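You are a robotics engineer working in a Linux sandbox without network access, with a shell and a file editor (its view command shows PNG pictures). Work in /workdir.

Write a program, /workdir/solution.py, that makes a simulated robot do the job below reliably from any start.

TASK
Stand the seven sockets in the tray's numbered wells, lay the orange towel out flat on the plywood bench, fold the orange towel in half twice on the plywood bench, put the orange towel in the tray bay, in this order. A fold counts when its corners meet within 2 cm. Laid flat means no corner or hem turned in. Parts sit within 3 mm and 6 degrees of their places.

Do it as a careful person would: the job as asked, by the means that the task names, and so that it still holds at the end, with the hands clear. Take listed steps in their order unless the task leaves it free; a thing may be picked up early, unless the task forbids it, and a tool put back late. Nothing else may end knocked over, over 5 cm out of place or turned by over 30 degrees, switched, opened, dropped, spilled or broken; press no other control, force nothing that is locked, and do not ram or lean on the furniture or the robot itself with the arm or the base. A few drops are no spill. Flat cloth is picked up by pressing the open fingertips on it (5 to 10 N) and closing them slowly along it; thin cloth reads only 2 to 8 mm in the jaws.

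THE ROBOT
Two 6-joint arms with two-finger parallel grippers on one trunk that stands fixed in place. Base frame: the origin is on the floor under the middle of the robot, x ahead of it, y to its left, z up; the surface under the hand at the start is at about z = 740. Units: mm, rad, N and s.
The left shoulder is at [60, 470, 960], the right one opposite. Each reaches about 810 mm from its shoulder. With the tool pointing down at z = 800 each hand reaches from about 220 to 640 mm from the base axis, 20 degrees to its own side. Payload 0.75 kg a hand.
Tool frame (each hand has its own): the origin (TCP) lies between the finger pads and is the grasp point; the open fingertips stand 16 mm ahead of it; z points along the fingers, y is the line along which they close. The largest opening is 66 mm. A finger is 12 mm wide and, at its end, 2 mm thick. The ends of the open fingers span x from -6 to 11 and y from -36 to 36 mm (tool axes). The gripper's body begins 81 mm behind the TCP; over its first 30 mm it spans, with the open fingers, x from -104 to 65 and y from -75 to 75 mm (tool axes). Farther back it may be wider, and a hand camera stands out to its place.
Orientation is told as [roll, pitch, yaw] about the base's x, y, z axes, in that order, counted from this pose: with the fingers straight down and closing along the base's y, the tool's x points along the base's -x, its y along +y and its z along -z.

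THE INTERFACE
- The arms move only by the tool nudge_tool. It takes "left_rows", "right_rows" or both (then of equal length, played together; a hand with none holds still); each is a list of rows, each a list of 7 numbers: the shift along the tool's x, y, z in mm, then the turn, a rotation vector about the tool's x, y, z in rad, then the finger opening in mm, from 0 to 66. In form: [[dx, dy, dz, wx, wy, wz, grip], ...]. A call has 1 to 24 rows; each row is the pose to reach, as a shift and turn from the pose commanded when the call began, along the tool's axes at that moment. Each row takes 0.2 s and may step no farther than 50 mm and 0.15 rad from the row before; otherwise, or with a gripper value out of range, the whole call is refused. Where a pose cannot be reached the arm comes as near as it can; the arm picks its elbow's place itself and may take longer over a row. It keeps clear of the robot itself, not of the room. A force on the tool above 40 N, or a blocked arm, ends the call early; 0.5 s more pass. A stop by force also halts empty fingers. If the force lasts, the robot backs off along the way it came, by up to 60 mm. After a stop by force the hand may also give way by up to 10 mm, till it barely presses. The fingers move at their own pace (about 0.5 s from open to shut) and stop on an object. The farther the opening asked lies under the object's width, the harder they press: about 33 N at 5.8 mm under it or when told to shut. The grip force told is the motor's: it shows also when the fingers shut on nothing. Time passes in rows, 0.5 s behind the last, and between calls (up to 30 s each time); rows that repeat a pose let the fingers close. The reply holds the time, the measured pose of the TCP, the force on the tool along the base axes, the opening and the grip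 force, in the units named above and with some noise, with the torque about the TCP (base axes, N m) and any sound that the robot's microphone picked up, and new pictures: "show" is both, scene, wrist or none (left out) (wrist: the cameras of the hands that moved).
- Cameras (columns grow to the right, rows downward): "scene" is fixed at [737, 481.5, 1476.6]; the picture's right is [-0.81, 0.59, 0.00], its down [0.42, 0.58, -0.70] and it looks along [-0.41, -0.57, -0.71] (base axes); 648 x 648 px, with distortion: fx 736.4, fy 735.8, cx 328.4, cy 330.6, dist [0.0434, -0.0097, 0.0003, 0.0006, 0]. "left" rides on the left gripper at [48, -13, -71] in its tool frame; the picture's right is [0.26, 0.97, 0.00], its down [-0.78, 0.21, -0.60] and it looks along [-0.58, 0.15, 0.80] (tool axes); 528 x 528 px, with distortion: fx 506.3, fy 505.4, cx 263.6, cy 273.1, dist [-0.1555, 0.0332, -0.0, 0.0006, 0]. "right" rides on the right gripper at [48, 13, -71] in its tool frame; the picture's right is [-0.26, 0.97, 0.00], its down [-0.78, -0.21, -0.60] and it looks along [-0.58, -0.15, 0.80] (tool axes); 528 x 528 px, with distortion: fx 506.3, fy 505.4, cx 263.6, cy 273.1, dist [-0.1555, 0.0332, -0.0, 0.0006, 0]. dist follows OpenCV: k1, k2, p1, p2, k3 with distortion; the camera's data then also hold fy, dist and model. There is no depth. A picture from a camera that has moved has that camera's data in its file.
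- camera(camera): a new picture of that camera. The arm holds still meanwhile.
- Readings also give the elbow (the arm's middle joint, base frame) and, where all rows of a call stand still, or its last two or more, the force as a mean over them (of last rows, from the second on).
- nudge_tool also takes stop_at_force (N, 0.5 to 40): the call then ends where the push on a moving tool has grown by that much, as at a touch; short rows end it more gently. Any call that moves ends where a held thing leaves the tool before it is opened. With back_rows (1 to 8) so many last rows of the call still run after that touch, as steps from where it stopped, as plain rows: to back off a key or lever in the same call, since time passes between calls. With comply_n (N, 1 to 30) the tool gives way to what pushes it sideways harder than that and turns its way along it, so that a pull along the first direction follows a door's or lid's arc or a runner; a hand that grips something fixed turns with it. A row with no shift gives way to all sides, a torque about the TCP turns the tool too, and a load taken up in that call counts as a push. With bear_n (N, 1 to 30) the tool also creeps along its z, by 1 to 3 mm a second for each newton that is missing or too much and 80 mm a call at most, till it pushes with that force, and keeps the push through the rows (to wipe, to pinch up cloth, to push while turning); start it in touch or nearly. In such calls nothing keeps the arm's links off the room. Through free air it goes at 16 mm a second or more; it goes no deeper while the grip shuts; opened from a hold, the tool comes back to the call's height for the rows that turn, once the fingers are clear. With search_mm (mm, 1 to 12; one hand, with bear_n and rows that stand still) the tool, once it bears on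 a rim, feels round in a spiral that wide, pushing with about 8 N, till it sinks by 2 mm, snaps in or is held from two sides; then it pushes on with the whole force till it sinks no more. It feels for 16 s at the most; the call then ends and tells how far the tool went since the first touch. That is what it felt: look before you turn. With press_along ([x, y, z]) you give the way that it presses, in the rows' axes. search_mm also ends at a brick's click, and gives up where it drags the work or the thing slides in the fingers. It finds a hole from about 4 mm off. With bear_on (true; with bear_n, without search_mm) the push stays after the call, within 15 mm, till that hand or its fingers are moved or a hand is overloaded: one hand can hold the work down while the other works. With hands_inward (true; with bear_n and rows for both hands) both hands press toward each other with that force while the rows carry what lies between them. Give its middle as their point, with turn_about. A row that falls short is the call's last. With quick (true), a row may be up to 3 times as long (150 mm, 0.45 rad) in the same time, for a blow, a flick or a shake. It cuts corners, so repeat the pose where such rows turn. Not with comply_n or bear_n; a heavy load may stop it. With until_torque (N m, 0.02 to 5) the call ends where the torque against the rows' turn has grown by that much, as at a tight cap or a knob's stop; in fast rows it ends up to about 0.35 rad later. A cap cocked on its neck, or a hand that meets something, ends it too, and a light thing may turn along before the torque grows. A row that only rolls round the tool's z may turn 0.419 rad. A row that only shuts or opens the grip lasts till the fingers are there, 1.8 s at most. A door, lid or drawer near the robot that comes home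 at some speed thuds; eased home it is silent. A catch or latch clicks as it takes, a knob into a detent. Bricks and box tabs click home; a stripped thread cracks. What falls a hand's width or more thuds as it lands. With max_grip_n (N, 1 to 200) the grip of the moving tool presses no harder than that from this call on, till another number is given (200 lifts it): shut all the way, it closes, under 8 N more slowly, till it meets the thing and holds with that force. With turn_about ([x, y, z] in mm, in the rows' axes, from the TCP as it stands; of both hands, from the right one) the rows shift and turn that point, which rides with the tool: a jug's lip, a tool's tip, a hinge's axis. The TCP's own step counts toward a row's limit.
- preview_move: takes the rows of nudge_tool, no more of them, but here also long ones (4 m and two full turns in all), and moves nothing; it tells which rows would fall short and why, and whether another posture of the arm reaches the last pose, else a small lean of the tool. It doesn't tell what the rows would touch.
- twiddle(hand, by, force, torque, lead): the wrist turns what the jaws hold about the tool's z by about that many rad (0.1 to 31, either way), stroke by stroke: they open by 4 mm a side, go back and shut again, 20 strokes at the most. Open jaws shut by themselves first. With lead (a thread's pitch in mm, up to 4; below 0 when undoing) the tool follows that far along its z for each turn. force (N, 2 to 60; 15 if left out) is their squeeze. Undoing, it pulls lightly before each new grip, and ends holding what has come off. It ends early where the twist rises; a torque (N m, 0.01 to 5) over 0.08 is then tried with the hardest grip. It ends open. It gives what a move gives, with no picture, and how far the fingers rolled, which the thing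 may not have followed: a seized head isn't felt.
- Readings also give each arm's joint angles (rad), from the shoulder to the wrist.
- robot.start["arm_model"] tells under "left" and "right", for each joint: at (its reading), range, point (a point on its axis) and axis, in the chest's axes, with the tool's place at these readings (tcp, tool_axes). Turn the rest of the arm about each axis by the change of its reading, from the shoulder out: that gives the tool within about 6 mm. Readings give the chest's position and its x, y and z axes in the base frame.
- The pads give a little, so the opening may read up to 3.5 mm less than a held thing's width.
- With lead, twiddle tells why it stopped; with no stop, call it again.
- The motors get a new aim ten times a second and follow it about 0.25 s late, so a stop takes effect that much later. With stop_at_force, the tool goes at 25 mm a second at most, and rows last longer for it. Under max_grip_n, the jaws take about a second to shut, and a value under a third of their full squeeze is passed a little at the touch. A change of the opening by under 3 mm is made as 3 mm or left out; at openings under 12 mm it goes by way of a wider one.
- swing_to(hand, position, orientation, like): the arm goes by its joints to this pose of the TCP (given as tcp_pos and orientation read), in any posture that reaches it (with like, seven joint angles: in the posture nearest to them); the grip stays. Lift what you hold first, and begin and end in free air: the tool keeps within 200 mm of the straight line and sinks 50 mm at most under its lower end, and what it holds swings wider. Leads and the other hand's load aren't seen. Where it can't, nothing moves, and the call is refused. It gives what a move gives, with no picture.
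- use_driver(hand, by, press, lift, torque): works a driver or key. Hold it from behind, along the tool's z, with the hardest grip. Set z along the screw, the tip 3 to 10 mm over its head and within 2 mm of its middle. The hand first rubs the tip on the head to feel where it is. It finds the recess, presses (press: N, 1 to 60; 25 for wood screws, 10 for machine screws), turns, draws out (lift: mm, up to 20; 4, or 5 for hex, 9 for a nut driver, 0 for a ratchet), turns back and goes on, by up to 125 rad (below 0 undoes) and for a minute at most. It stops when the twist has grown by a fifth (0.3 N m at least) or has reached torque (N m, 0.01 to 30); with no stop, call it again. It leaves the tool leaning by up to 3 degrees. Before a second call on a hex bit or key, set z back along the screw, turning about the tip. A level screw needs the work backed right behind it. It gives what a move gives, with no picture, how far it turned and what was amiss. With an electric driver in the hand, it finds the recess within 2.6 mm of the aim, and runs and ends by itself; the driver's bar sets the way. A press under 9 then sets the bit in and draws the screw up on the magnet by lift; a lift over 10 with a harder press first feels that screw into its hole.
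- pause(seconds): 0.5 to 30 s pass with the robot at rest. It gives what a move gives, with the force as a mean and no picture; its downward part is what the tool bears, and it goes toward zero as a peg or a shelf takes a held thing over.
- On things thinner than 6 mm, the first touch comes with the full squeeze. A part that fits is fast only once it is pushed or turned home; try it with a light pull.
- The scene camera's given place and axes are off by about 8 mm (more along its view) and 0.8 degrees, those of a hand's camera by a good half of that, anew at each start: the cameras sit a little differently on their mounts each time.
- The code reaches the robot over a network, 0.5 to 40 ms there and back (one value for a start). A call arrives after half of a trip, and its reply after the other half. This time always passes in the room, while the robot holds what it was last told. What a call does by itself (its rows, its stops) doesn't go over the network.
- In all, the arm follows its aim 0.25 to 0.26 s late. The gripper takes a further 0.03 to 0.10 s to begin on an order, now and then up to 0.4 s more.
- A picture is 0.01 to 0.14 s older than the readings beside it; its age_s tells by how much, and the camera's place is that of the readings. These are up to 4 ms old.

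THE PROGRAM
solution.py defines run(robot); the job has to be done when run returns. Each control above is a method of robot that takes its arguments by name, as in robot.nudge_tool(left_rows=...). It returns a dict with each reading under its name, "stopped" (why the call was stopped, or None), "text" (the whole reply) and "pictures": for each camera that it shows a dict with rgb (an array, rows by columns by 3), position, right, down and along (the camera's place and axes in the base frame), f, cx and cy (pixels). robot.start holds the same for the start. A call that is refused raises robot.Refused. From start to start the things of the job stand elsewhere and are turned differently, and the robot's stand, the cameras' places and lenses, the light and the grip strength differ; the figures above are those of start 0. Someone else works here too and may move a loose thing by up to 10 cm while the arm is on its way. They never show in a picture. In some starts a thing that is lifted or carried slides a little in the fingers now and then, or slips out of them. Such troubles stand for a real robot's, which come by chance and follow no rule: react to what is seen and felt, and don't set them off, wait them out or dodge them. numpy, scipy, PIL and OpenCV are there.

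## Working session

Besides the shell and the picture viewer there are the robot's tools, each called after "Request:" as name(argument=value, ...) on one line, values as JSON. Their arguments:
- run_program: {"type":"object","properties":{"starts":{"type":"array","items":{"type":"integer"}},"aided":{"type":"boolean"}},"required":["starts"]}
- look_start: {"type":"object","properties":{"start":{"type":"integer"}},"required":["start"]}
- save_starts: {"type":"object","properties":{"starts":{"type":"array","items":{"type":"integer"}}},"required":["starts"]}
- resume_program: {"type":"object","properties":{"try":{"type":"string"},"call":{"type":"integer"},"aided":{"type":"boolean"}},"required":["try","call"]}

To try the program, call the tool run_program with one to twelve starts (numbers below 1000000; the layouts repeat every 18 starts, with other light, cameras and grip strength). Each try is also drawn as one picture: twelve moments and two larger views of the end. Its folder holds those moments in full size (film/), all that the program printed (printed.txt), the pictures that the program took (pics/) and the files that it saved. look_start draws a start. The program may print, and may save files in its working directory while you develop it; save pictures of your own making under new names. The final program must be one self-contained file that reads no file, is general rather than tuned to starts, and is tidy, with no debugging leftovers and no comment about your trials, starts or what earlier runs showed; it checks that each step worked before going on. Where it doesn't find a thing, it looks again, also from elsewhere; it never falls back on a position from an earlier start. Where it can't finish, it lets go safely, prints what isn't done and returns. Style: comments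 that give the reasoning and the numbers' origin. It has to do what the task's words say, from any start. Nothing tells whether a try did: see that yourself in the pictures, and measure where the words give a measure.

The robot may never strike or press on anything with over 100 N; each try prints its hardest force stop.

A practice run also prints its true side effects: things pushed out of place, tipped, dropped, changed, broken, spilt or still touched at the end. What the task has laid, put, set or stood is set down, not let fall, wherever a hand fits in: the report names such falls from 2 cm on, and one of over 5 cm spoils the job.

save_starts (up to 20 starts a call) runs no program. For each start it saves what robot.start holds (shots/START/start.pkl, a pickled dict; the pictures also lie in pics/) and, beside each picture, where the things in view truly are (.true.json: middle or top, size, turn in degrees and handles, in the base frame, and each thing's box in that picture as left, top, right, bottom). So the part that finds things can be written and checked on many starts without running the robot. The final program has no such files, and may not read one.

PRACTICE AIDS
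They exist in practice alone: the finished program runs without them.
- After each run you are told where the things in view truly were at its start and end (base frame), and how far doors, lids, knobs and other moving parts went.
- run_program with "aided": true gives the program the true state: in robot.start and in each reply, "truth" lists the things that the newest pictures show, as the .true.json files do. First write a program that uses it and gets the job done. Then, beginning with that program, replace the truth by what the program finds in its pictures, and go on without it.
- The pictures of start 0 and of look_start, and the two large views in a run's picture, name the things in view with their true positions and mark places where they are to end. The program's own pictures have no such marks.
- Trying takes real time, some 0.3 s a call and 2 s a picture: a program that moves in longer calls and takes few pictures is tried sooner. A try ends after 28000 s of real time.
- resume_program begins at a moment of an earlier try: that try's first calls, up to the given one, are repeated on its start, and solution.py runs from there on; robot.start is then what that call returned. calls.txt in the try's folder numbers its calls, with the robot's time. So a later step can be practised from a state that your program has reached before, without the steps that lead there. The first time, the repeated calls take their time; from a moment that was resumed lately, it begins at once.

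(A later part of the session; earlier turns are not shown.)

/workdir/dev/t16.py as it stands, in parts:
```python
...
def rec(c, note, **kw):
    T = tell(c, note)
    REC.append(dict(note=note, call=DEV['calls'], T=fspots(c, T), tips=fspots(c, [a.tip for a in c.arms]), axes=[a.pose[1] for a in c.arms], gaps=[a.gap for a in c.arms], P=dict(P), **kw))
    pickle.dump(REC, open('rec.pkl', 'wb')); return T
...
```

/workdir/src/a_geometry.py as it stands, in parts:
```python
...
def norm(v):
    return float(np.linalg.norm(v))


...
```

```bash
cd /workdir/dev; for d in ../runs/045_*; do echo "== $d $(grep 'CHECKPOINT sockets' $d/log.txt | cut -d' ' -f1-2) $(grep 'STUCK\|Error' $d/log.txt | tr '\n' ' ')"; grep STATE $d/log.txt | awk '{printf "%s%s:%s/%s ", $1,$2,substr($4,1,2),$5}' | sed 's/\[//g; s/\]/ /g'; echo; done
```

```text
== ../runs/045_start74 [214 290s] 
220296s :he/0.24 237342s :he/0.48 265418s :he/0.98 314488s :sh/0.60 363558s :sh/0.58 412634s :sh/0.57 462708s :sh/0.55 511780s :sh/0.59 560851s :sh/0.54 608922s :sh/0.30 620958s :he/0.21 637997s :he/0.30 6591058s :he/0.49 6761108s :he/0.43 7001168s :he/0.60 7141206s :he/0.63 7381268s :he/0.95 7661336s :he/1.01 8121403s :st/0.50 8331433s :pa/0.26 
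== ../runs/045_start75 [413 630s] [412 625s] STUCK sockets not in their wells: [11] 
419637s :he/0.28 435674s :he/0.48 458738s :he/0.61 484807s :he/0.99 531873s :sh/0.62 577937s :sh/0.61 6231002s :sh/0.60 6691077s :st/0.49 6861103s :st/0.49 7301162s :st/0.50 7761235s :st/0.46 7901270s :he/0.23 8061308s :he/0.44 8291364s :he/0.41 8431402s :he/0.40 
== ../runs/045_start77 [202 262s] 
208270s :he/0.25 225314s :he/0.43 250378s :he/0.98 298449s :sh/0.62 347525s :sh/0.61 396600s :sh/0.61 445673s :sh/0.57 494754s :sh/0.62 543827s :sh/0.55 592905s :sh/0.63 641981s :sh/0.61 6881069s :st/0.53 7311128s :st/0.29 7461164s :he/0.23 7631202s :he/0.41 7861270s :he/0.58 8021307s :he/0.41 8281384s :he/0.64 8431422s :he/0.62 
== ../runs/045_start78 [200 255s] 
206261s :he/0.27 221305s :he/0.37 248386s :he/0.43 264421s :he/0.36 293504s :he/0.58 323586s :he/0.95 372662s :sh/0.55 420735s :sh/0.42 469806s :sh/0.45 481844s :he/0.21 500899s :he/0.37 527981s :he/0.55 5431027s :he/0.53 5691096s :he/0.60 5821129s :he/0.61 6071186s :he/0.87 6361247s :he/0.98 6851324s :st/0.51 7041355s :st/0.51 7251389s :pa/0.28 7451424s :pa/0.22 7601458s :he/0.20 
== ../runs/045_start80 [241 289s] [240 284s] STUCK there is no room to put a socket down [853 1395s] STUCK the towel is not to be seen 
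247296s :he/0.33 264336s :he/0.44 289399s :he/0.96 323474s :he/0.98 371542s :sh/0.57 418609s :sh/0.65 466676s :sh/0.61 516748s :sh/0.58 563815s :sh/0.59 611883s :sh/0.62 627928s :he/0.20 642971s :he/0.65 6651029s :he/0.59 6801062s :he/0.59 7051125s :he/0.94 7371209s :he/0.98 7831274s :st/0.53 8281348s :st/0.17 
== ../runs/045_start85 [228 310s] [826 1265s] STUCK the towel is not to be seen 
234316s :he/0.26 253358s :he/0.51 276428s :he/0.62 300490s :he/0.89 333553s :he/1.02 379618s :sh/0.59 385624s :sh/0.59 391629s :sh/0.59 437703s :sh/0.62 483768s :sh/0.57 529832s :sh/0.62 576899s :sh/0.60 622964s :sh/0.62 6681028s :sh/0.59 7141103s :st/0.51 7581163s :st/0.50 8021222s :st/0.44 
```

```bash
cd /workdir/dev; cat > r1.py <<'E'
import pickle, glob, sys, numpy as np
np.set_printoptions(precision=0, suppress=True, linewidth=220)
rows=[]
for f in sorted(glob.glob(f'/workdir/runs/{sys.argv[1]}_*/rec.pkl')):
    R=pickle.load(open(f,'rb')); name=f.split('/')[-2][4:]
    for i,r in enumerate(R):
        if r['note']!='f1 start': continue
        seq={}
        for q in R[i+1:i+5]:
            if q['note'].endswith('start'): break
            seq[q['note'][3:]]=q
        P=r['P']; head=f"{name[5:]} #{r['call']} o{P['open']} {P['rel']:5s} i{P['inset']} g{P['grip']:3d} z{P['z']}"
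        if 'laid' not in seq: print(head,'FAILED', list(seq), seq.get('hung',{}).get('ok')); continue
        d,o,l=seq['drawn'],seq['over'],seq['laid']; top=np.argsort(d['T'][:,2])[2:]; low=np.argsort(d['T'][:,2])[:2]
        top=top[np.argsort(d['T'][top,1])]; low=low[np.argsort(d['T'][low,1])]; s=head
        for k in (0,1):
            tip=o['tips'][k]; t=l['T'][top[k]]; sg=1 if k==0 else -1
            s+=f" | g{o['gaps'][k]:4.1f} land {tip[0]-t[0]:3.0f} out {sg*(tip[1]-t[1]):3.0f} z{t[2]:3.0f} lowx {o['T'][low[k],0]:3.0f} mv {np.linalg.norm((l['T']-d['T'])[low[k],:2]):2.0f} dy {l['T'][low[k],1]-t[1]:3.0f} est {o['corners'][k][0]-o['T'][low[k],0]:3.0f}"
        rows.append((P['open'],P['rel'],s))
for r in sorted(rows): print(r[2])
E
python3 r1.py 045
```

```text
74 #561 o42 wipe  i25 g 14 z15 FAILED ['hung', 'drawn'] True
74 #413 o26 free  i25 g200 z15 | g 2.4 land  48 out  20 z 11 lowx  40 mv  0 dy  -5 est   5 | g 2.8 land  44 out  25 z  9 lowx  40 mv  2 dy  -3 est   5
77 #299 o26 free  i25 g 14 z15 | g 2.7 land  23 out  24 z 10 lowx  26 mv  0 dy   7 est  11 | g 2.7 land  38 out  17 z 13 lowx  36 mv  1 dy   8 est   9
80 #467 o26 free  i36 g 14 z15 | g 2.7 land  36 out  30 z 10 lowx  43 mv  0 dy  -1 est   0 | g 3.0 land  18 out  32 z  9 lowx  65 mv  0 dy   7 est -11
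74 #266 o26 slide i36 g200 z21 | g 2.8 land  22 out  35 z 10 lowx  44 mv  0 dy -11 est   1 | g 3.2 land  22 out  30 z 13 lowx  24 mv  1 dy -11 est  21
77 #544 o26 slide i25 g200 z15 | g 2.3 land  19 out  21 z  9 lowx  20 mv  1 dy  -3 est  25 | g 2.0 land  32 out  16 z 10 lowx  23 mv  1 dy   2 est  22
77 #251 o26 wipe  i25 g200 z15 | g 2.7 land  30 out  23 z  9 lowx  34 mv  0 dy  -8 est   3 | g 2.7 land  22 out  26 z  8 lowx  32 mv  1 dy  -7 est  13
80 #564 o26 wipe  i36 g 14 z15 | g 2.9 land  12 out  31 z 12 lowx  32 mv  4 dy   0 est   7 | g 2.9 land  63 out  18 z  9 lowx  37 mv 34 dy   2 est   6
85 #334 o26 wipe  i36 g 14 z21 | g 2.7 land  18 out  33 z  9 lowx  12 mv  0 dy  18 est  21 | g 2.9 land  47 out  25 z 11 lowx  48 mv  0 dy  18 est  -3
74 #767 o33 free  i30 g200 z17 | g 2.6 land  25 out  33 z  7 lowx  14 mv  0 dy   7 est   2 | g 2.8 land  36 out  21 z 16 lowx  27 mv  2 dy  11 est   1
75 #624 o33 free  i30 g200 z17 | g 3.2 land  27 out  25 z  8 lowx  31 mv  2 dy  10 est   3 | g 2.8 land   6 out  23 z  9 lowx  66 mv  1 dy  16 est  -9
77 #593 o33 free  i25 g200 z21 | g 2.7 land  35 out  13 z 12 lowx  32 mv  0 dy  -1 est  13 | g 3.1 land  38 out  22 z 11 lowx  43 mv  0 dy   6 est   2
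77 #642 o33 free  i30 g200 z17 | g 2.3 land  52 out  16 z 12 lowx  22 mv  2 dy  14 est  32 | g 3.1 land  55 out  23 z  3 lowx  66 mv  1 dy  19 est -11
78 #637 o33 free  i30 g200 z17 | g 3.1 land  42 out  31 z  8 lowx  51 mv  6 dy   3 est   2 | g 3.9 land  60 out  10 z  7 lowx  53 mv  6 dy  11 est  -2
80 #419 o33 free  i36 g200 z21 | g 2.7 land  26 out  31 z 11 lowx  46 mv  0 dy  -3 est  -1 | g 2.9 land  18 out  23 z 17 lowx  56 mv  0 dy   7 est -11
80 #738 o33 free  i30 g200 z17 | g 2.9 land  38 out  24 z  3 lowx  51 mv  2 dy  -8 est  -5 | g 2.9 land  48 out  18 z  9 lowx  51 mv  4 dy   1 est  -3
85 #392 o33 free  i25 g200 z15 | g 3.2 land  20 out  23 z 19 lowx  57 mv  1 dy  -6 est  -6 | g 2.5 land  24 out  11 z 15 lowx  33 mv  4 dy   1 est  -2
85 #669 o33 free  i30 g200 z17 | g 2.7 land  17 out  32 z 12 lowx  11 mv  1 dy  18 est   3 | g 2.9 land  36 out  17 z 12 lowx  40 mv  1 dy  21 est  -5
74 #315 o33 slide i25 g 14 z15 | g 4.0 land  43 out  21 z  9 lowx  36 mv  0 dy   1 est   9 | g 3.0 land  39 out   6 z 12 lowx  48 mv  6 dy  19 est  -3
77 #348 o33 slide i36 g200 z15 | g 3.1 land  28 out  34 z  9 lowx  28 mv  0 dy   6 est  17 | g 2.7 land  41 out  27 z  9 lowx  51 mv  1 dy  13 est  -6
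85 #530 o33 slide i25 g200 z15 | g 2.6 land  38 out  20 z  9 lowx  30 mv  0 dy   4 est  15 | g 2.6 land  30 out  22 z 19 lowx  54 mv  1 dy  14 est  -9
74 #512 o33 wipe  i25 g 14 z21 | g 4.2 land  48 out  18 z  9 lowx  37 mv  0 dy   2 est   8 | g 4.0 land  39 out  27 z 10 lowx  55 mv  2 dy   4 est -10
75 #485 o33 wipe  i25 g200 z15 | g 2.8 land  37 out  23 z  8 lowx  26 mv  0 dy   4 est  19 | g 2.6 land  52 out  14 z 15 lowx  41 mv 15 dy   0 est   4
78 #421 o33 wipe  i36 g 14 z21 | g 6.1 land  87 out -42 z  3 lowx 258 mv  7 dy -17 est -213 | g 6.5 land  22 out  45 z  3 lowx 191 mv 63 dy   3 est -54
85 #577 o33 wipe  i36 g 14 z21 | g 2.7 land  25 out  33 z 13 lowx  25 mv  0 dy   6 est  20 | g 2.9 land  36 out  27 z 11 lowx  41 mv  0 dy  10 est  -3
74 #364 o42 free  i36 g200 z21 | g 2.6 land  49 out  28 z  9 lowx  38 mv  0 dy  -5 est   7 | g 3.6 land  55 out  31 z 13 lowx  44 mv  0 dy   0 est   1
75 #532 o42 free  i36 g 14 z21 | g 4.2 land  33 out  36 z  8 lowx  34 mv  0 dy  10 est  11 | g 4.6 land  50 out  21 z 14 lowx  53 mv  0 dy  16 est  -8
77 #397 o42 free  i36 g 14 z21 | g 4.3 land  54 out  34 z  8 lowx  65 mv  2 dy   4 est  -4 | g 3.1 land  45 out  21 z 15 lowx  61 mv  0 dy  12 est -16
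80 #517 o42 free  i25 g 14 z21 | g 4.4 land  28 out  14 z  9 lowx  44 mv  0 dy   2 est   1 | g 4.8 land  52 out  15 z 12 lowx  57 mv  1 dy   9 est  -6
85 #623 o42 free  i25 g200 z15 | g 4.2 land  31 out  17 z  9 lowx  39 mv  2 dy   6 est   6 | g 3.0 land  58 out  12 z 17 lowx  50 mv  3 dy  13 est  -1
74 #463 o42 slide i25 g 14 z15 | g 4.6 land  49 out  24 z 10 lowx  25 mv  1 dy  10 est  20 | g 2.8 land  50 out  10 z 15 lowx  44 mv  0 dy  21 est   1
75 #578 o42 slide i25 g 14 z21 | g 3.8 land  39 out  19 z  9 lowx  35 mv  0 dy   3 est  10 | g 2.9 land  47 out  17 z 13 lowx  48 mv  0 dy  12 est  -3
77 #495 o42 slide i36 g 14 z15 | g 4.3 land  66 out  27 z  9 lowx  55 mv  1 dy  -5 est -10 | g 3.5 land  47 out  26 z 14 lowx  57 mv  4 dy   3 est -12
78 #373 o42 slide i36 g200 z15 | g 5.2 land  39 out  28 z 44 lowx 163 mv 14 dy  43 est -118 | g 6.5 land  26 out  28 z 27 lowx 120 mv 51 dy   2 est -75
80 #372 o42 slide i25 g 14 z21 | g 4.4 land  41 out  15 z 12 lowx  38 mv  0 dy -13 est   7 | g 2.7 land  18 out  13 z  9 lowx  32 mv  5 dy  -2 est  13
85 #484 o42 slide i36 g 14 z21 | g 4.5 land  43 out  31 z  9 lowx  32 mv  0 dy  -5 est  13 | g 2.9 land  46 out  20 z  9 lowx  32 mv  0 dy   5 est  13
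77 #446 o42 wipe  i36 g200 z21 | g 3.5 land  45 out  36 z  9 lowx  27 mv  0 dy  -6 est  18 | g 2.3 land  46 out  27 z  9 lowx  28 mv  0 dy  -2 est  17
78 #324 o42 wipe  i36 g 14 z21 | g 4.5 land  44 out  32 z  9 lowx  44 mv  0 dy   5 est   1 | g 2.9 land  57 out  27 z 12 lowx  59 mv  0 dy   6 est -14
80 #324 o42 wipe  i25 g200 z21 | g 3.8 land  44 out  25 z  9 lowx  52 mv  0 dy   3 est  -7 | g 3.0 land  35 out  13 z 19 lowx  70 mv  0 dy  10 est -25
85 #438 o42 wipe  i25 g 14 z15 | g 4.4 land  38 out  18 z  8 lowx  44 mv  1 dy   8 est   1 | g 4.4 land  80 out   7 z 12 lowx  69 mv 24 dy  10 est  -9
```

```bash
cd /workdir/dev; cat > r2.py <<'E'
import pickle, glob, sys, numpy as np
np.set_printoptions(precision=0, suppress=True, linewidth=220)
rows=[]
for f in sorted(glob.glob(f'/workdir/runs/{sys.argv[1]}_*/rec.pkl')):
    R=pickle.load(open(f,'rb')); name=f.split('/')[-2][4:]
    for i,r in enumerate(R):
        if r['note']!='f1 start': continue
        seq={}
        for q in R[i+1:i+5]:
            if q['note'].endswith('start'): break
            seq[q['note'][3:]]=q
        P=r['P']; head=f"{name[5:]} #{r['call']} o{P['open']} {P['rel']:5s} g{P['grip']:3d} z{P['z']}"
        if 'laid' not in seq or name[5:]=='78' and r['call'] in (421,373): continue
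        h,d,o,l=seq['hung'],seq['drawn'],seq['over'],seq['laid']; top=np.argsort(d['T'][:,2])[2:]; low=np.argsort(d['T'][:,2])[:2]
        top=top[np.argsort(d['T'][top,1])]; low=low[np.argsort(d['T'][low,1])]; s=head
        for k in (0,1):
            tip=o['tips'][k]; t=l['T'][top[k]]
            s+=f" | g{o['gaps'][k]:4.1f} land {tip[0]-t[0]:3.0f} s {290-(h['tips'][k,2]-h['T'][low[k],2]):3.0f} hung{(h['T'][top[k]]-h['tips'][k])} over{o['T'][top[k]]-tip}"
        rows.append((P['open'],P['rel'],s))
for r in sorted(rows): print(r[2].replace('.]',']').replace('. ',' '))
E
python3 r2.py 045
```

```text
74 #413 o26 free  g200 z15 | g 2.4 land  48 s  -2 hung[  2 -24   2] over[  2 -25   1] | g 2.8 land  44 s  10 hung[-7 28 16] over[-14  22  18]
77 #299 o26 free  g 14 z15 | g 2.7 land  23 s   2 hung[  1 -25   8] over[ -4 -25   5] | g 2.7 land  38 s   6 hung[ 6 22  8] over[ 0 24  9]
80 #467 o26 free  g 14 z15 | g 2.7 land  36 s   1 hung[ 13 -35   2] over[ -5 -32   9] | g 3.0 land  18 s  12 hung[-2 30 -5] over[-4 29 -3]
74 #266 o26 slide g200 z21 | g 2.8 land  22 s  23 hung[-11 -29   2] over[ -9 -30  -1] | g 3.2 land  22 s  -3 hung[-9 36 -3] over[-19  27  -1]
77 #544 o26 slide g200 z15 | g 2.3 land  19 s   3 hung[  2 -24   5] over[ -9 -22  -0] | g 2.0 land  32 s   3 hung[-3 23  7] over[ 3 20  9]
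77 #251 o26 wipe  g200 z15 | g 2.7 land  30 s   7 hung[  0 -30  10] over[ -8 -29   8] | g 2.7 land  22 s  12 hung[-0 19 17] over[-1 20 18]
80 #564 o26 wipe  g 14 z15 | g 2.9 land  12 s   3 hung[ 12 -29  -4] over[ 13 -28   3] | g 2.9 land  63 s  11 hung[ 6 30 17] over[ 2 28 19]
85 #334 o26 wipe  g 14 z21 | g 2.7 land  18 s   3 hung[ -1 -37   8] over[ -4 -37  -1] | g 2.9 land  47 s  11 hung[ 5 31 14] over[-3 30 14]
74 #767 o33 free  g200 z17 | g 2.6 land  25 s   9 hung[ -7 -24  10] over[-13 -21   2] | g 2.8 land  36 s   9 hung[ 4 31 16] over[-3 32 16]
75 #624 o33 free  g200 z17 | g 3.2 land  27 s  25 hung[-12 -23   5] over[-12 -22   4] | g 2.8 land   6 s  15 hung[ 6 25 -1] over[-6 24  2]
77 #593 o33 free  g200 z21 | g 2.7 land  35 s  11 hung[  2 -21  17] over[  1 -22  16] | g 3.1 land  38 s  13 hung[ 3 23 19] over[-1 23 19]
77 #642 o33 free  g200 z17 | g 2.3 land  52 s   3 hung[  2 -24   5] over[  6 -23   4] | g 3.1 land  55 s  39 hung[-9 18 15] over[-8 19 15]
78 #637 o33 free  g200 z17 | g 3.1 land  42 s  31 hung[-12 -16  10] over[-11 -18  10] | g 3.9 land  60 s  29 hung[-6 21  8] over[-5 21  8]
80 #419 o33 free  g200 z21 | g 2.7 land  26 s  22 hung[  3 -28   7] over[ 14 -26  13] | g 2.9 land  18 s   8 hung[14 29 12] over[ 7 28 13]
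80 #738 o33 free  g200 z17 | g 2.9 land  38 s  27 hung[  2 -17  19] over[  3 -20  18] | g 2.9 land  48 s  16 hung[12 22  9] over[17 18  5]
85 #392 o33 free  g200 z15 | g 3.2 land  20 s  11 hung[ -3 -18  16] over[ -1 -22  12] | g 2.5 land  24 s   6 hung[ 1 21 13] over[ 1 21 13]
85 #669 o33 free  g200 z17 | g 2.7 land  17 s   7 hung[  4 -28   8] over[  0 -32   7] | g 2.9 land  36 s   9 hung[-4 29 11] over[-9 25 14]
74 #315 o33 slide g 14 z15 | g 4.0 land  43 s  18 hung[  1 -19   9] over[ -3 -19  11] | g 3.0 land  39 s  19 hung[-3 18 25] over[-10  23  19]
77 #348 o33 slide g200 z15 | g 3.1 land  28 s   8 hung[  5 -34  13] over[ -8 -35  10] | g 2.7 land  41 s  28 hung[-2 20 30] over[-8 24 27]
85 #530 o33 slide g200 z15 | g 2.6 land  38 s   5 hung[ -1 -20   8] over[ -4 -20   7] | g 2.6 land  30 s  19 hung[ 1 25 12] over[-4 21 15]
74 #512 o33 wipe  g 14 z21 | g 4.2 land  48 s  25 hung[ -1 -24   8] over[ -1 -26   3] | g 4.0 land  39 s  26 hung[-14  16   4] over[-13  17   5]
75 #485 o33 wipe  g200 z15 | g 2.8 land  37 s   8 hung[ -7 -29  13] over[-10 -28  11] | g 2.6 land  52 s   8 hung[ 1 20 15] over[ 2 20 18]
85 #577 o33 wipe  g 14 z21 | g 2.7 land  25 s   5 hung[  7 -27   8] over[  3 -29   8] | g 2.9 land  36 s  15 hung[-0 28 20] over[-2 27 20]
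74 #364 o42 free  g200 z21 | g 2.6 land  49 s  31 hung[ -4 -27  35] over[ -2 -37  26] | g 3.6 land  55 s  22 hung[-10  26  20] over[-4 27 21]
75 #532 o42 free  g 14 z21 | g 4.2 land  33 s  21 hung[-15 -25  -0] over[-15 -24  -6] | g 4.6 land  50 s  23 hung[-4 26 15] over[-6 25 18]
77 #397 o42 free  g 14 z21 | g 4.3 land  54 s  28 hung[-11 -28   8] over[-13 -29   3] | g 3.1 land  45 s  22 hung[ 6 26 28] over[ 4 28 29]
80 #517 o42 free  g 14 z21 | g 4.4 land  28 s  21 hung[  0 -19   2] over[  1 -21  -2] | g 4.8 land  52 s  21 hung[-3 20  2] over[-4 18  3]
85 #623 o42 free  g200 z15 | g 4.2 land  31 s  22 hung[ -2 -21   2] over[ -2 -20  -3] | g 3.0 land  58 s  26 hung[ 3  2 28] over[ 3  1 27]
74 #463 o42 slide g 14 z15 | g 4.6 land  49 s  18 hung[ -1 -20  -1] over[ -1 -20  -2] | g 2.8 land  50 s  22 hung[-2 16 28] over[-10  20  24]
75 #578 o42 slide g 14 z21 | g 3.8 land  39 s  17 hung[  0 -23  23] over[-11 -21  22] | g 2.9 land  47 s  19 hung[ 2 15 28] over[-5 21 22]
77 #495 o42 slide g 14 z15 | g 4.3 land  66 s  27 hung[-13 -28   6] over[-12 -30  -1] | g 3.5 land  47 s  30 hung[ 0 28 17] over[-2 31 11]
80 #372 o42 slide g 14 z21 | g 4.4 land  41 s  22 hung[ -4 -19   8] over[ -5 -21   4] | g 2.7 land  18 s   8 hung[ 5 16 15] over[ 0 13 16]
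85 #484 o42 slide g 14 z21 | g 4.5 land  43 s  23 hung[-13 -33   6] over[-15 -31  -1] | g 2.9 land  46 s  13 hung[-1 27 18] over[-7 23 22]
77 #446 o42 wipe  g200 z21 | g 3.5 land  45 s  18 hung[  6 -35  23] over[ -7 -38  18] | g 2.3 land  46 s  21 hung[-1 18 26] over[-0 18 27]
78 #324 o42 wipe  g 14 z21 | g 4.5 land  44 s  23 hung[-14 -27   2] over[-13 -29   1] | g 2.9 land  57 s  32 hung[ 1 33 25] over[ 2 31 25]
80 #324 o42 wipe  g200 z21 | g 3.8 land  44 s  23 hung[ -4 -21   1] over[ -4 -23  -3] | g 3.0 land  35 s  19 hung[ 8 18 10] over[ 9 16 10]
85 #438 o42 wipe  g 14 z15 | g 4.4 land  38 s  21 hung[ -2 -20   2] over[ -3 -20  -3] | g 4.4 land  80 s  23 hung[-3 23  4] over[-3 21  5]
```

```bash
cd /workdir/dev; awk '{c=substr($1,2)+0; if (c>=436 && c<=458) print}' ../runs/045_start74/log.txt | grep -v "   tip" | sed 's/\.0\([],]\)/\1/g; s/array//g; s/  */ /g' | cut -c1-170; cat zc.py zt.py v1.py
```

```text
[436 680s] TOWEL f1 hung [[-30, 474, -65], [-32, 474, 231], [-26, 30, 220], [-33, 38, -74]] open 0.04 top 971.00 tips [[-28, 54, 218], [-25, 446, 215]] [2.4, 2.8]
[437 682s] mv l tip [485.5 -28.7 921.5] goal-p [ 7.4 4.2 -3.5] rot [ 0.2 -0.7 0.6] F [-4.3 2.2 -0.7] gap 2.40 
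[437 682s] mv r tip [ 487.8 -418.4 912.3] goal-p [ 3.5 -3.9 5.7] rot [-0.2 -0.4 -0.2] F [-3.6 2.8 -1.6] gap 2.80 
[439 685s] mv l tip [456.7 -30.2 849.5] goal-p [ 5.7 5.7 -4.5] rot [ 0.7 -0.1 0.9] F [-3.4 3.1 -0.4] gap 2.40 
[439 685s] mv r tip [ 457.9 -419.4 834.6] goal-p [ 2.6 -2.9 10.4] rot [-0. -1.4 0.1] F [ 3.5 2.9 -1. ] gap 2.80 
[441 686s] TOWEL f1 drawn [[38, 470, 7], [154, 475, 110], [159, 33, 111], [40, 36, 3]] open 0.61 top 856.00 tips [[159, 58, 110], [162, 447, 95]] [2.4, 2.8]
[442 688s] mv l tip [436.8 -33.1 814.7] goal-p [ 3.5 4.4 -4.2] rot [0.4 0.3 0.6] F [-3.3 4.4 -0.2] gap 2.40 
[442 688s] mv r tip [ 433.7 -418.1 815.5] goal-p [2.1 0.2 9.9] rot [ 0.3 -1.3 0.3] F [ 3.5 1.4 -1.5] gap 2.60 
[444 688s] corners [[45, 40, 4], [45, 465, 4]]
[445 689s] mv l tip [418.6 -28. 774.5] goal-p [ 5. 0.5 11.2] rot [-0.7 -1. 0.3] F [ 4.6 -7.1 -1.1] gap 2.40 
[445 689s] mv r tip [ 421.1 -415.6 797.7] goal-p [ 0.2 -1.1 2.2] rot [ 0. -0.3 0.3] F [0.3 2. 0.4] gap 2.80 
[447 689s] corners [[45, 35, 4], [45, 465, 4]]
[448 690s] mv l tip [415.2 -30. 771.4] goal-p [ 4.3 -0.4 11.8] rot [-0.7 -0.9 0.1] F [ 5. -6.6 -1.9] gap 2.40 
[448 690s] mv r tip [ 413.5 -417.6 773.5] goal-p [-0.3 -1.8 0.7] rot [-0. 0. 0.2] F [-0.2 0.7 1.4] gap 2.60 
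[449 691s] mv l tip [418. -33.5 770.5] goal-p [ 1.1 2.1 -3.6] rot [0.3 0.1 0.4] F [ 0.2 -1.1 1.8] gap 2.40 
[449 691s] mv r tip [ 413.6 -419. 755.3] goal-p [-0.9 -1.2 0.3] rot [-0. 0.2 0.3] F [0. 1.7 1.4] gap 2.80 
[450 691s] TOWEL f1 over [[40, 470, 7], [104, 469, 33], [123, 36, 31], [40, 36, 3]] open 0.57 top 778.00 tips [[121, 61, 30], [118, 447, 15]] [2.4, 2.8]
[451 694s] mv l tip [403.8 -27. 754.4] goal-p [ 1.3 -4.1 13.1] rot [-0.7 -1. 0. ] F [ 4.9 -5.4 0.4] gap 30.40 
[451 694s] mv r tip [ 396.7 -422.9 749.4] goal-p [1.9 2.7 7.2] rot [ 0.3 -1.3 0.6] F [ 2.9 0.8 -0.4] gap 30.40 
[452 695s] mv l tip [404. -27.2 821.5] goal-p [ 1. -3.9 15.9] rot [-0.8 -1. 0.3] F [ 1.2 -2. -1.9] gap 30.40 
[452 695s] mv r tip [ 392.8 -423.2 815.8] goal-p [ 5.8 3. 10.7] rot [ 0.2 -1.6 0.6] F [ 0.1 -0.4 -0.9] gap 30.40 
[453 695s] TOWEL f1 laid [[36, 469, 7], [74, 472, 9], [73, 41, 11], [40, 36, 3]] open 0.57 top 756.00 tips [[106, 55, 82], [97, 451, 76]] [30.4, 30.4]
[454 696s] mv l tip [404. -27.2 822. ] goal-p [ 1. -3.9 15.4] rot [-0.8 -1. 0.3] F [ 0.4 -0.9 -2.1] gap 30.40 
[455 697s] mv r tip [ 393. -423.2 816.3] goal-p [ 5.6 3. 10.2] rot [ 0.2 -1.6 0.5] F [ 0.8 -0.3 -1.5] gap 30.40 
[456 700s] mv l tip [ 335.6 398.8 1012.9] goal-p [-1.8 -0.3 1.6] rot [ 0.9 -0.1 0.1] F [ 2. -1.5 1.3] gap 66.00 
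[457 703s] mv r tip [ 441.7 -207.5 1088.8] goal-p [-2.3 0.3 5.6] rot [ 0.6 -0.6 0.7] F [-2. -2.2 -0.9] gap 66.00 
from lib import *
# zc.py ncols width RUN:call[:corner idx]... zoom round the true corners
n=int(sys.argv[1]); W=float(sys.argv[2]); w=1584//n; ims=[]; cache={}
for a in sys.argv[3:]:
    r,k,*rest=a.split(':')
    if r not in cache: cache[r]={v.call:v for v in views(r)}
    v=cache[r][int(k)]; t=v.truth['orange towel']; C=np.array([mine(v,p) for p in t['own_corners']])
    m=C[[int(i) for i in (rest[0] if rest else '0123')]].mean(0)
    c=v.project(m); px=int(W*v.focal[0]/norm(m-v.pos))
    im=cv2.getRectSubPix(v.rgb,(px,px),tuple(map(float,c))); o=c-(px-1)/2
    im=cv2.resize(im,(w,w),interpolation=cv2.INTER_CUBIC)
    for p,col in zip(C,((0,255,0),(0,255,255),(255,255,255),(0,0,255))): dots(im,v,p[None],col,40,w/px,o)
    ims.append(label(im,f'{r[:3]} {k} {v.cam} {v.tag} d={norm(m-v.pos):.0f}'))
while len(ims)%n: ims.append(ims[0]*0)
cv2.imwrite('/tmp/o.png',np.vstack([np.hstack(ims[i:i+n]) for i in range(0,len(ims),n)])[...,::-1])
from lib import *
# zt.py ncols width RUN:call:L|R ... zoom on a hand's tip in the scene picture (or the whole hand picture)
n=int(sys.argv[1]); W=float(sys.argv[2]); w=1584//n; ims=[]; cache={}
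for a in sys.argv[3:]:
    r,k,h=a.split(':')
    if r not in cache: cache[r]={v.call:v for v in views(r)}
    v=cache[r][int(k)]; pos,ax,gap=v.poses['left' if h=='L' else 'right']; m=pos+TIP*ax[:,2]+10*UP
    c=v.project(m); px=int(W*v.focal[0]/norm(m-v.pos)) if v.cam=='scene' else 520
    if v.cam!='scene': c=(264,264)
    im=cv2.getRectSubPix(v.rgb,(px,px),tuple(map(float,c)))
    im=cv2.resize((255*(im/255.)**.8).astype(np.uint8),(w,w),interpolation=cv2.INTER_CUBIC)
    ims.append(label(im,f'{r[9:]} {k} {v.cam} {h}'))
while len(ims)%n: ims.append(ims[0]*0)
cv2.imwrite('/tmp/o.png',np.vstack([np.hstack(ims[i:i+n]) for i in range(0,len(ims),n)])[...,::-1])
from lib import *
vs=views(sys.argv[1])
tags=sys.argv[2].split(',') if len(sys.argv)>2 else ['']
sel=[v for v in vs if any(v.tag.startswith(t) or str(v.call)==t or ('-' in t and int(t.split('-')[0])<=v.call<=int(t.split('-')[1])) for t in tags)]
n=int(sys.argv[3]) if len(sys.argv)>3 else 4
w=int(sys.argv[4]) if len(sys.argv)>4 else 1584//n
ims=[label(cv2.resize(v.rgb,(w,w),interpolation=cv2.INTER_AREA),f'{v.call} {v.cam} {v.tag}') for v in sel]
while len(ims)%n: ims.append(ims[0]*0)
cv2.imwrite('/tmp/o.png',np.vstack([np.hstack(ims[i:i+n]) for i in range(0,len(ims),n)])[...,::-1])
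```

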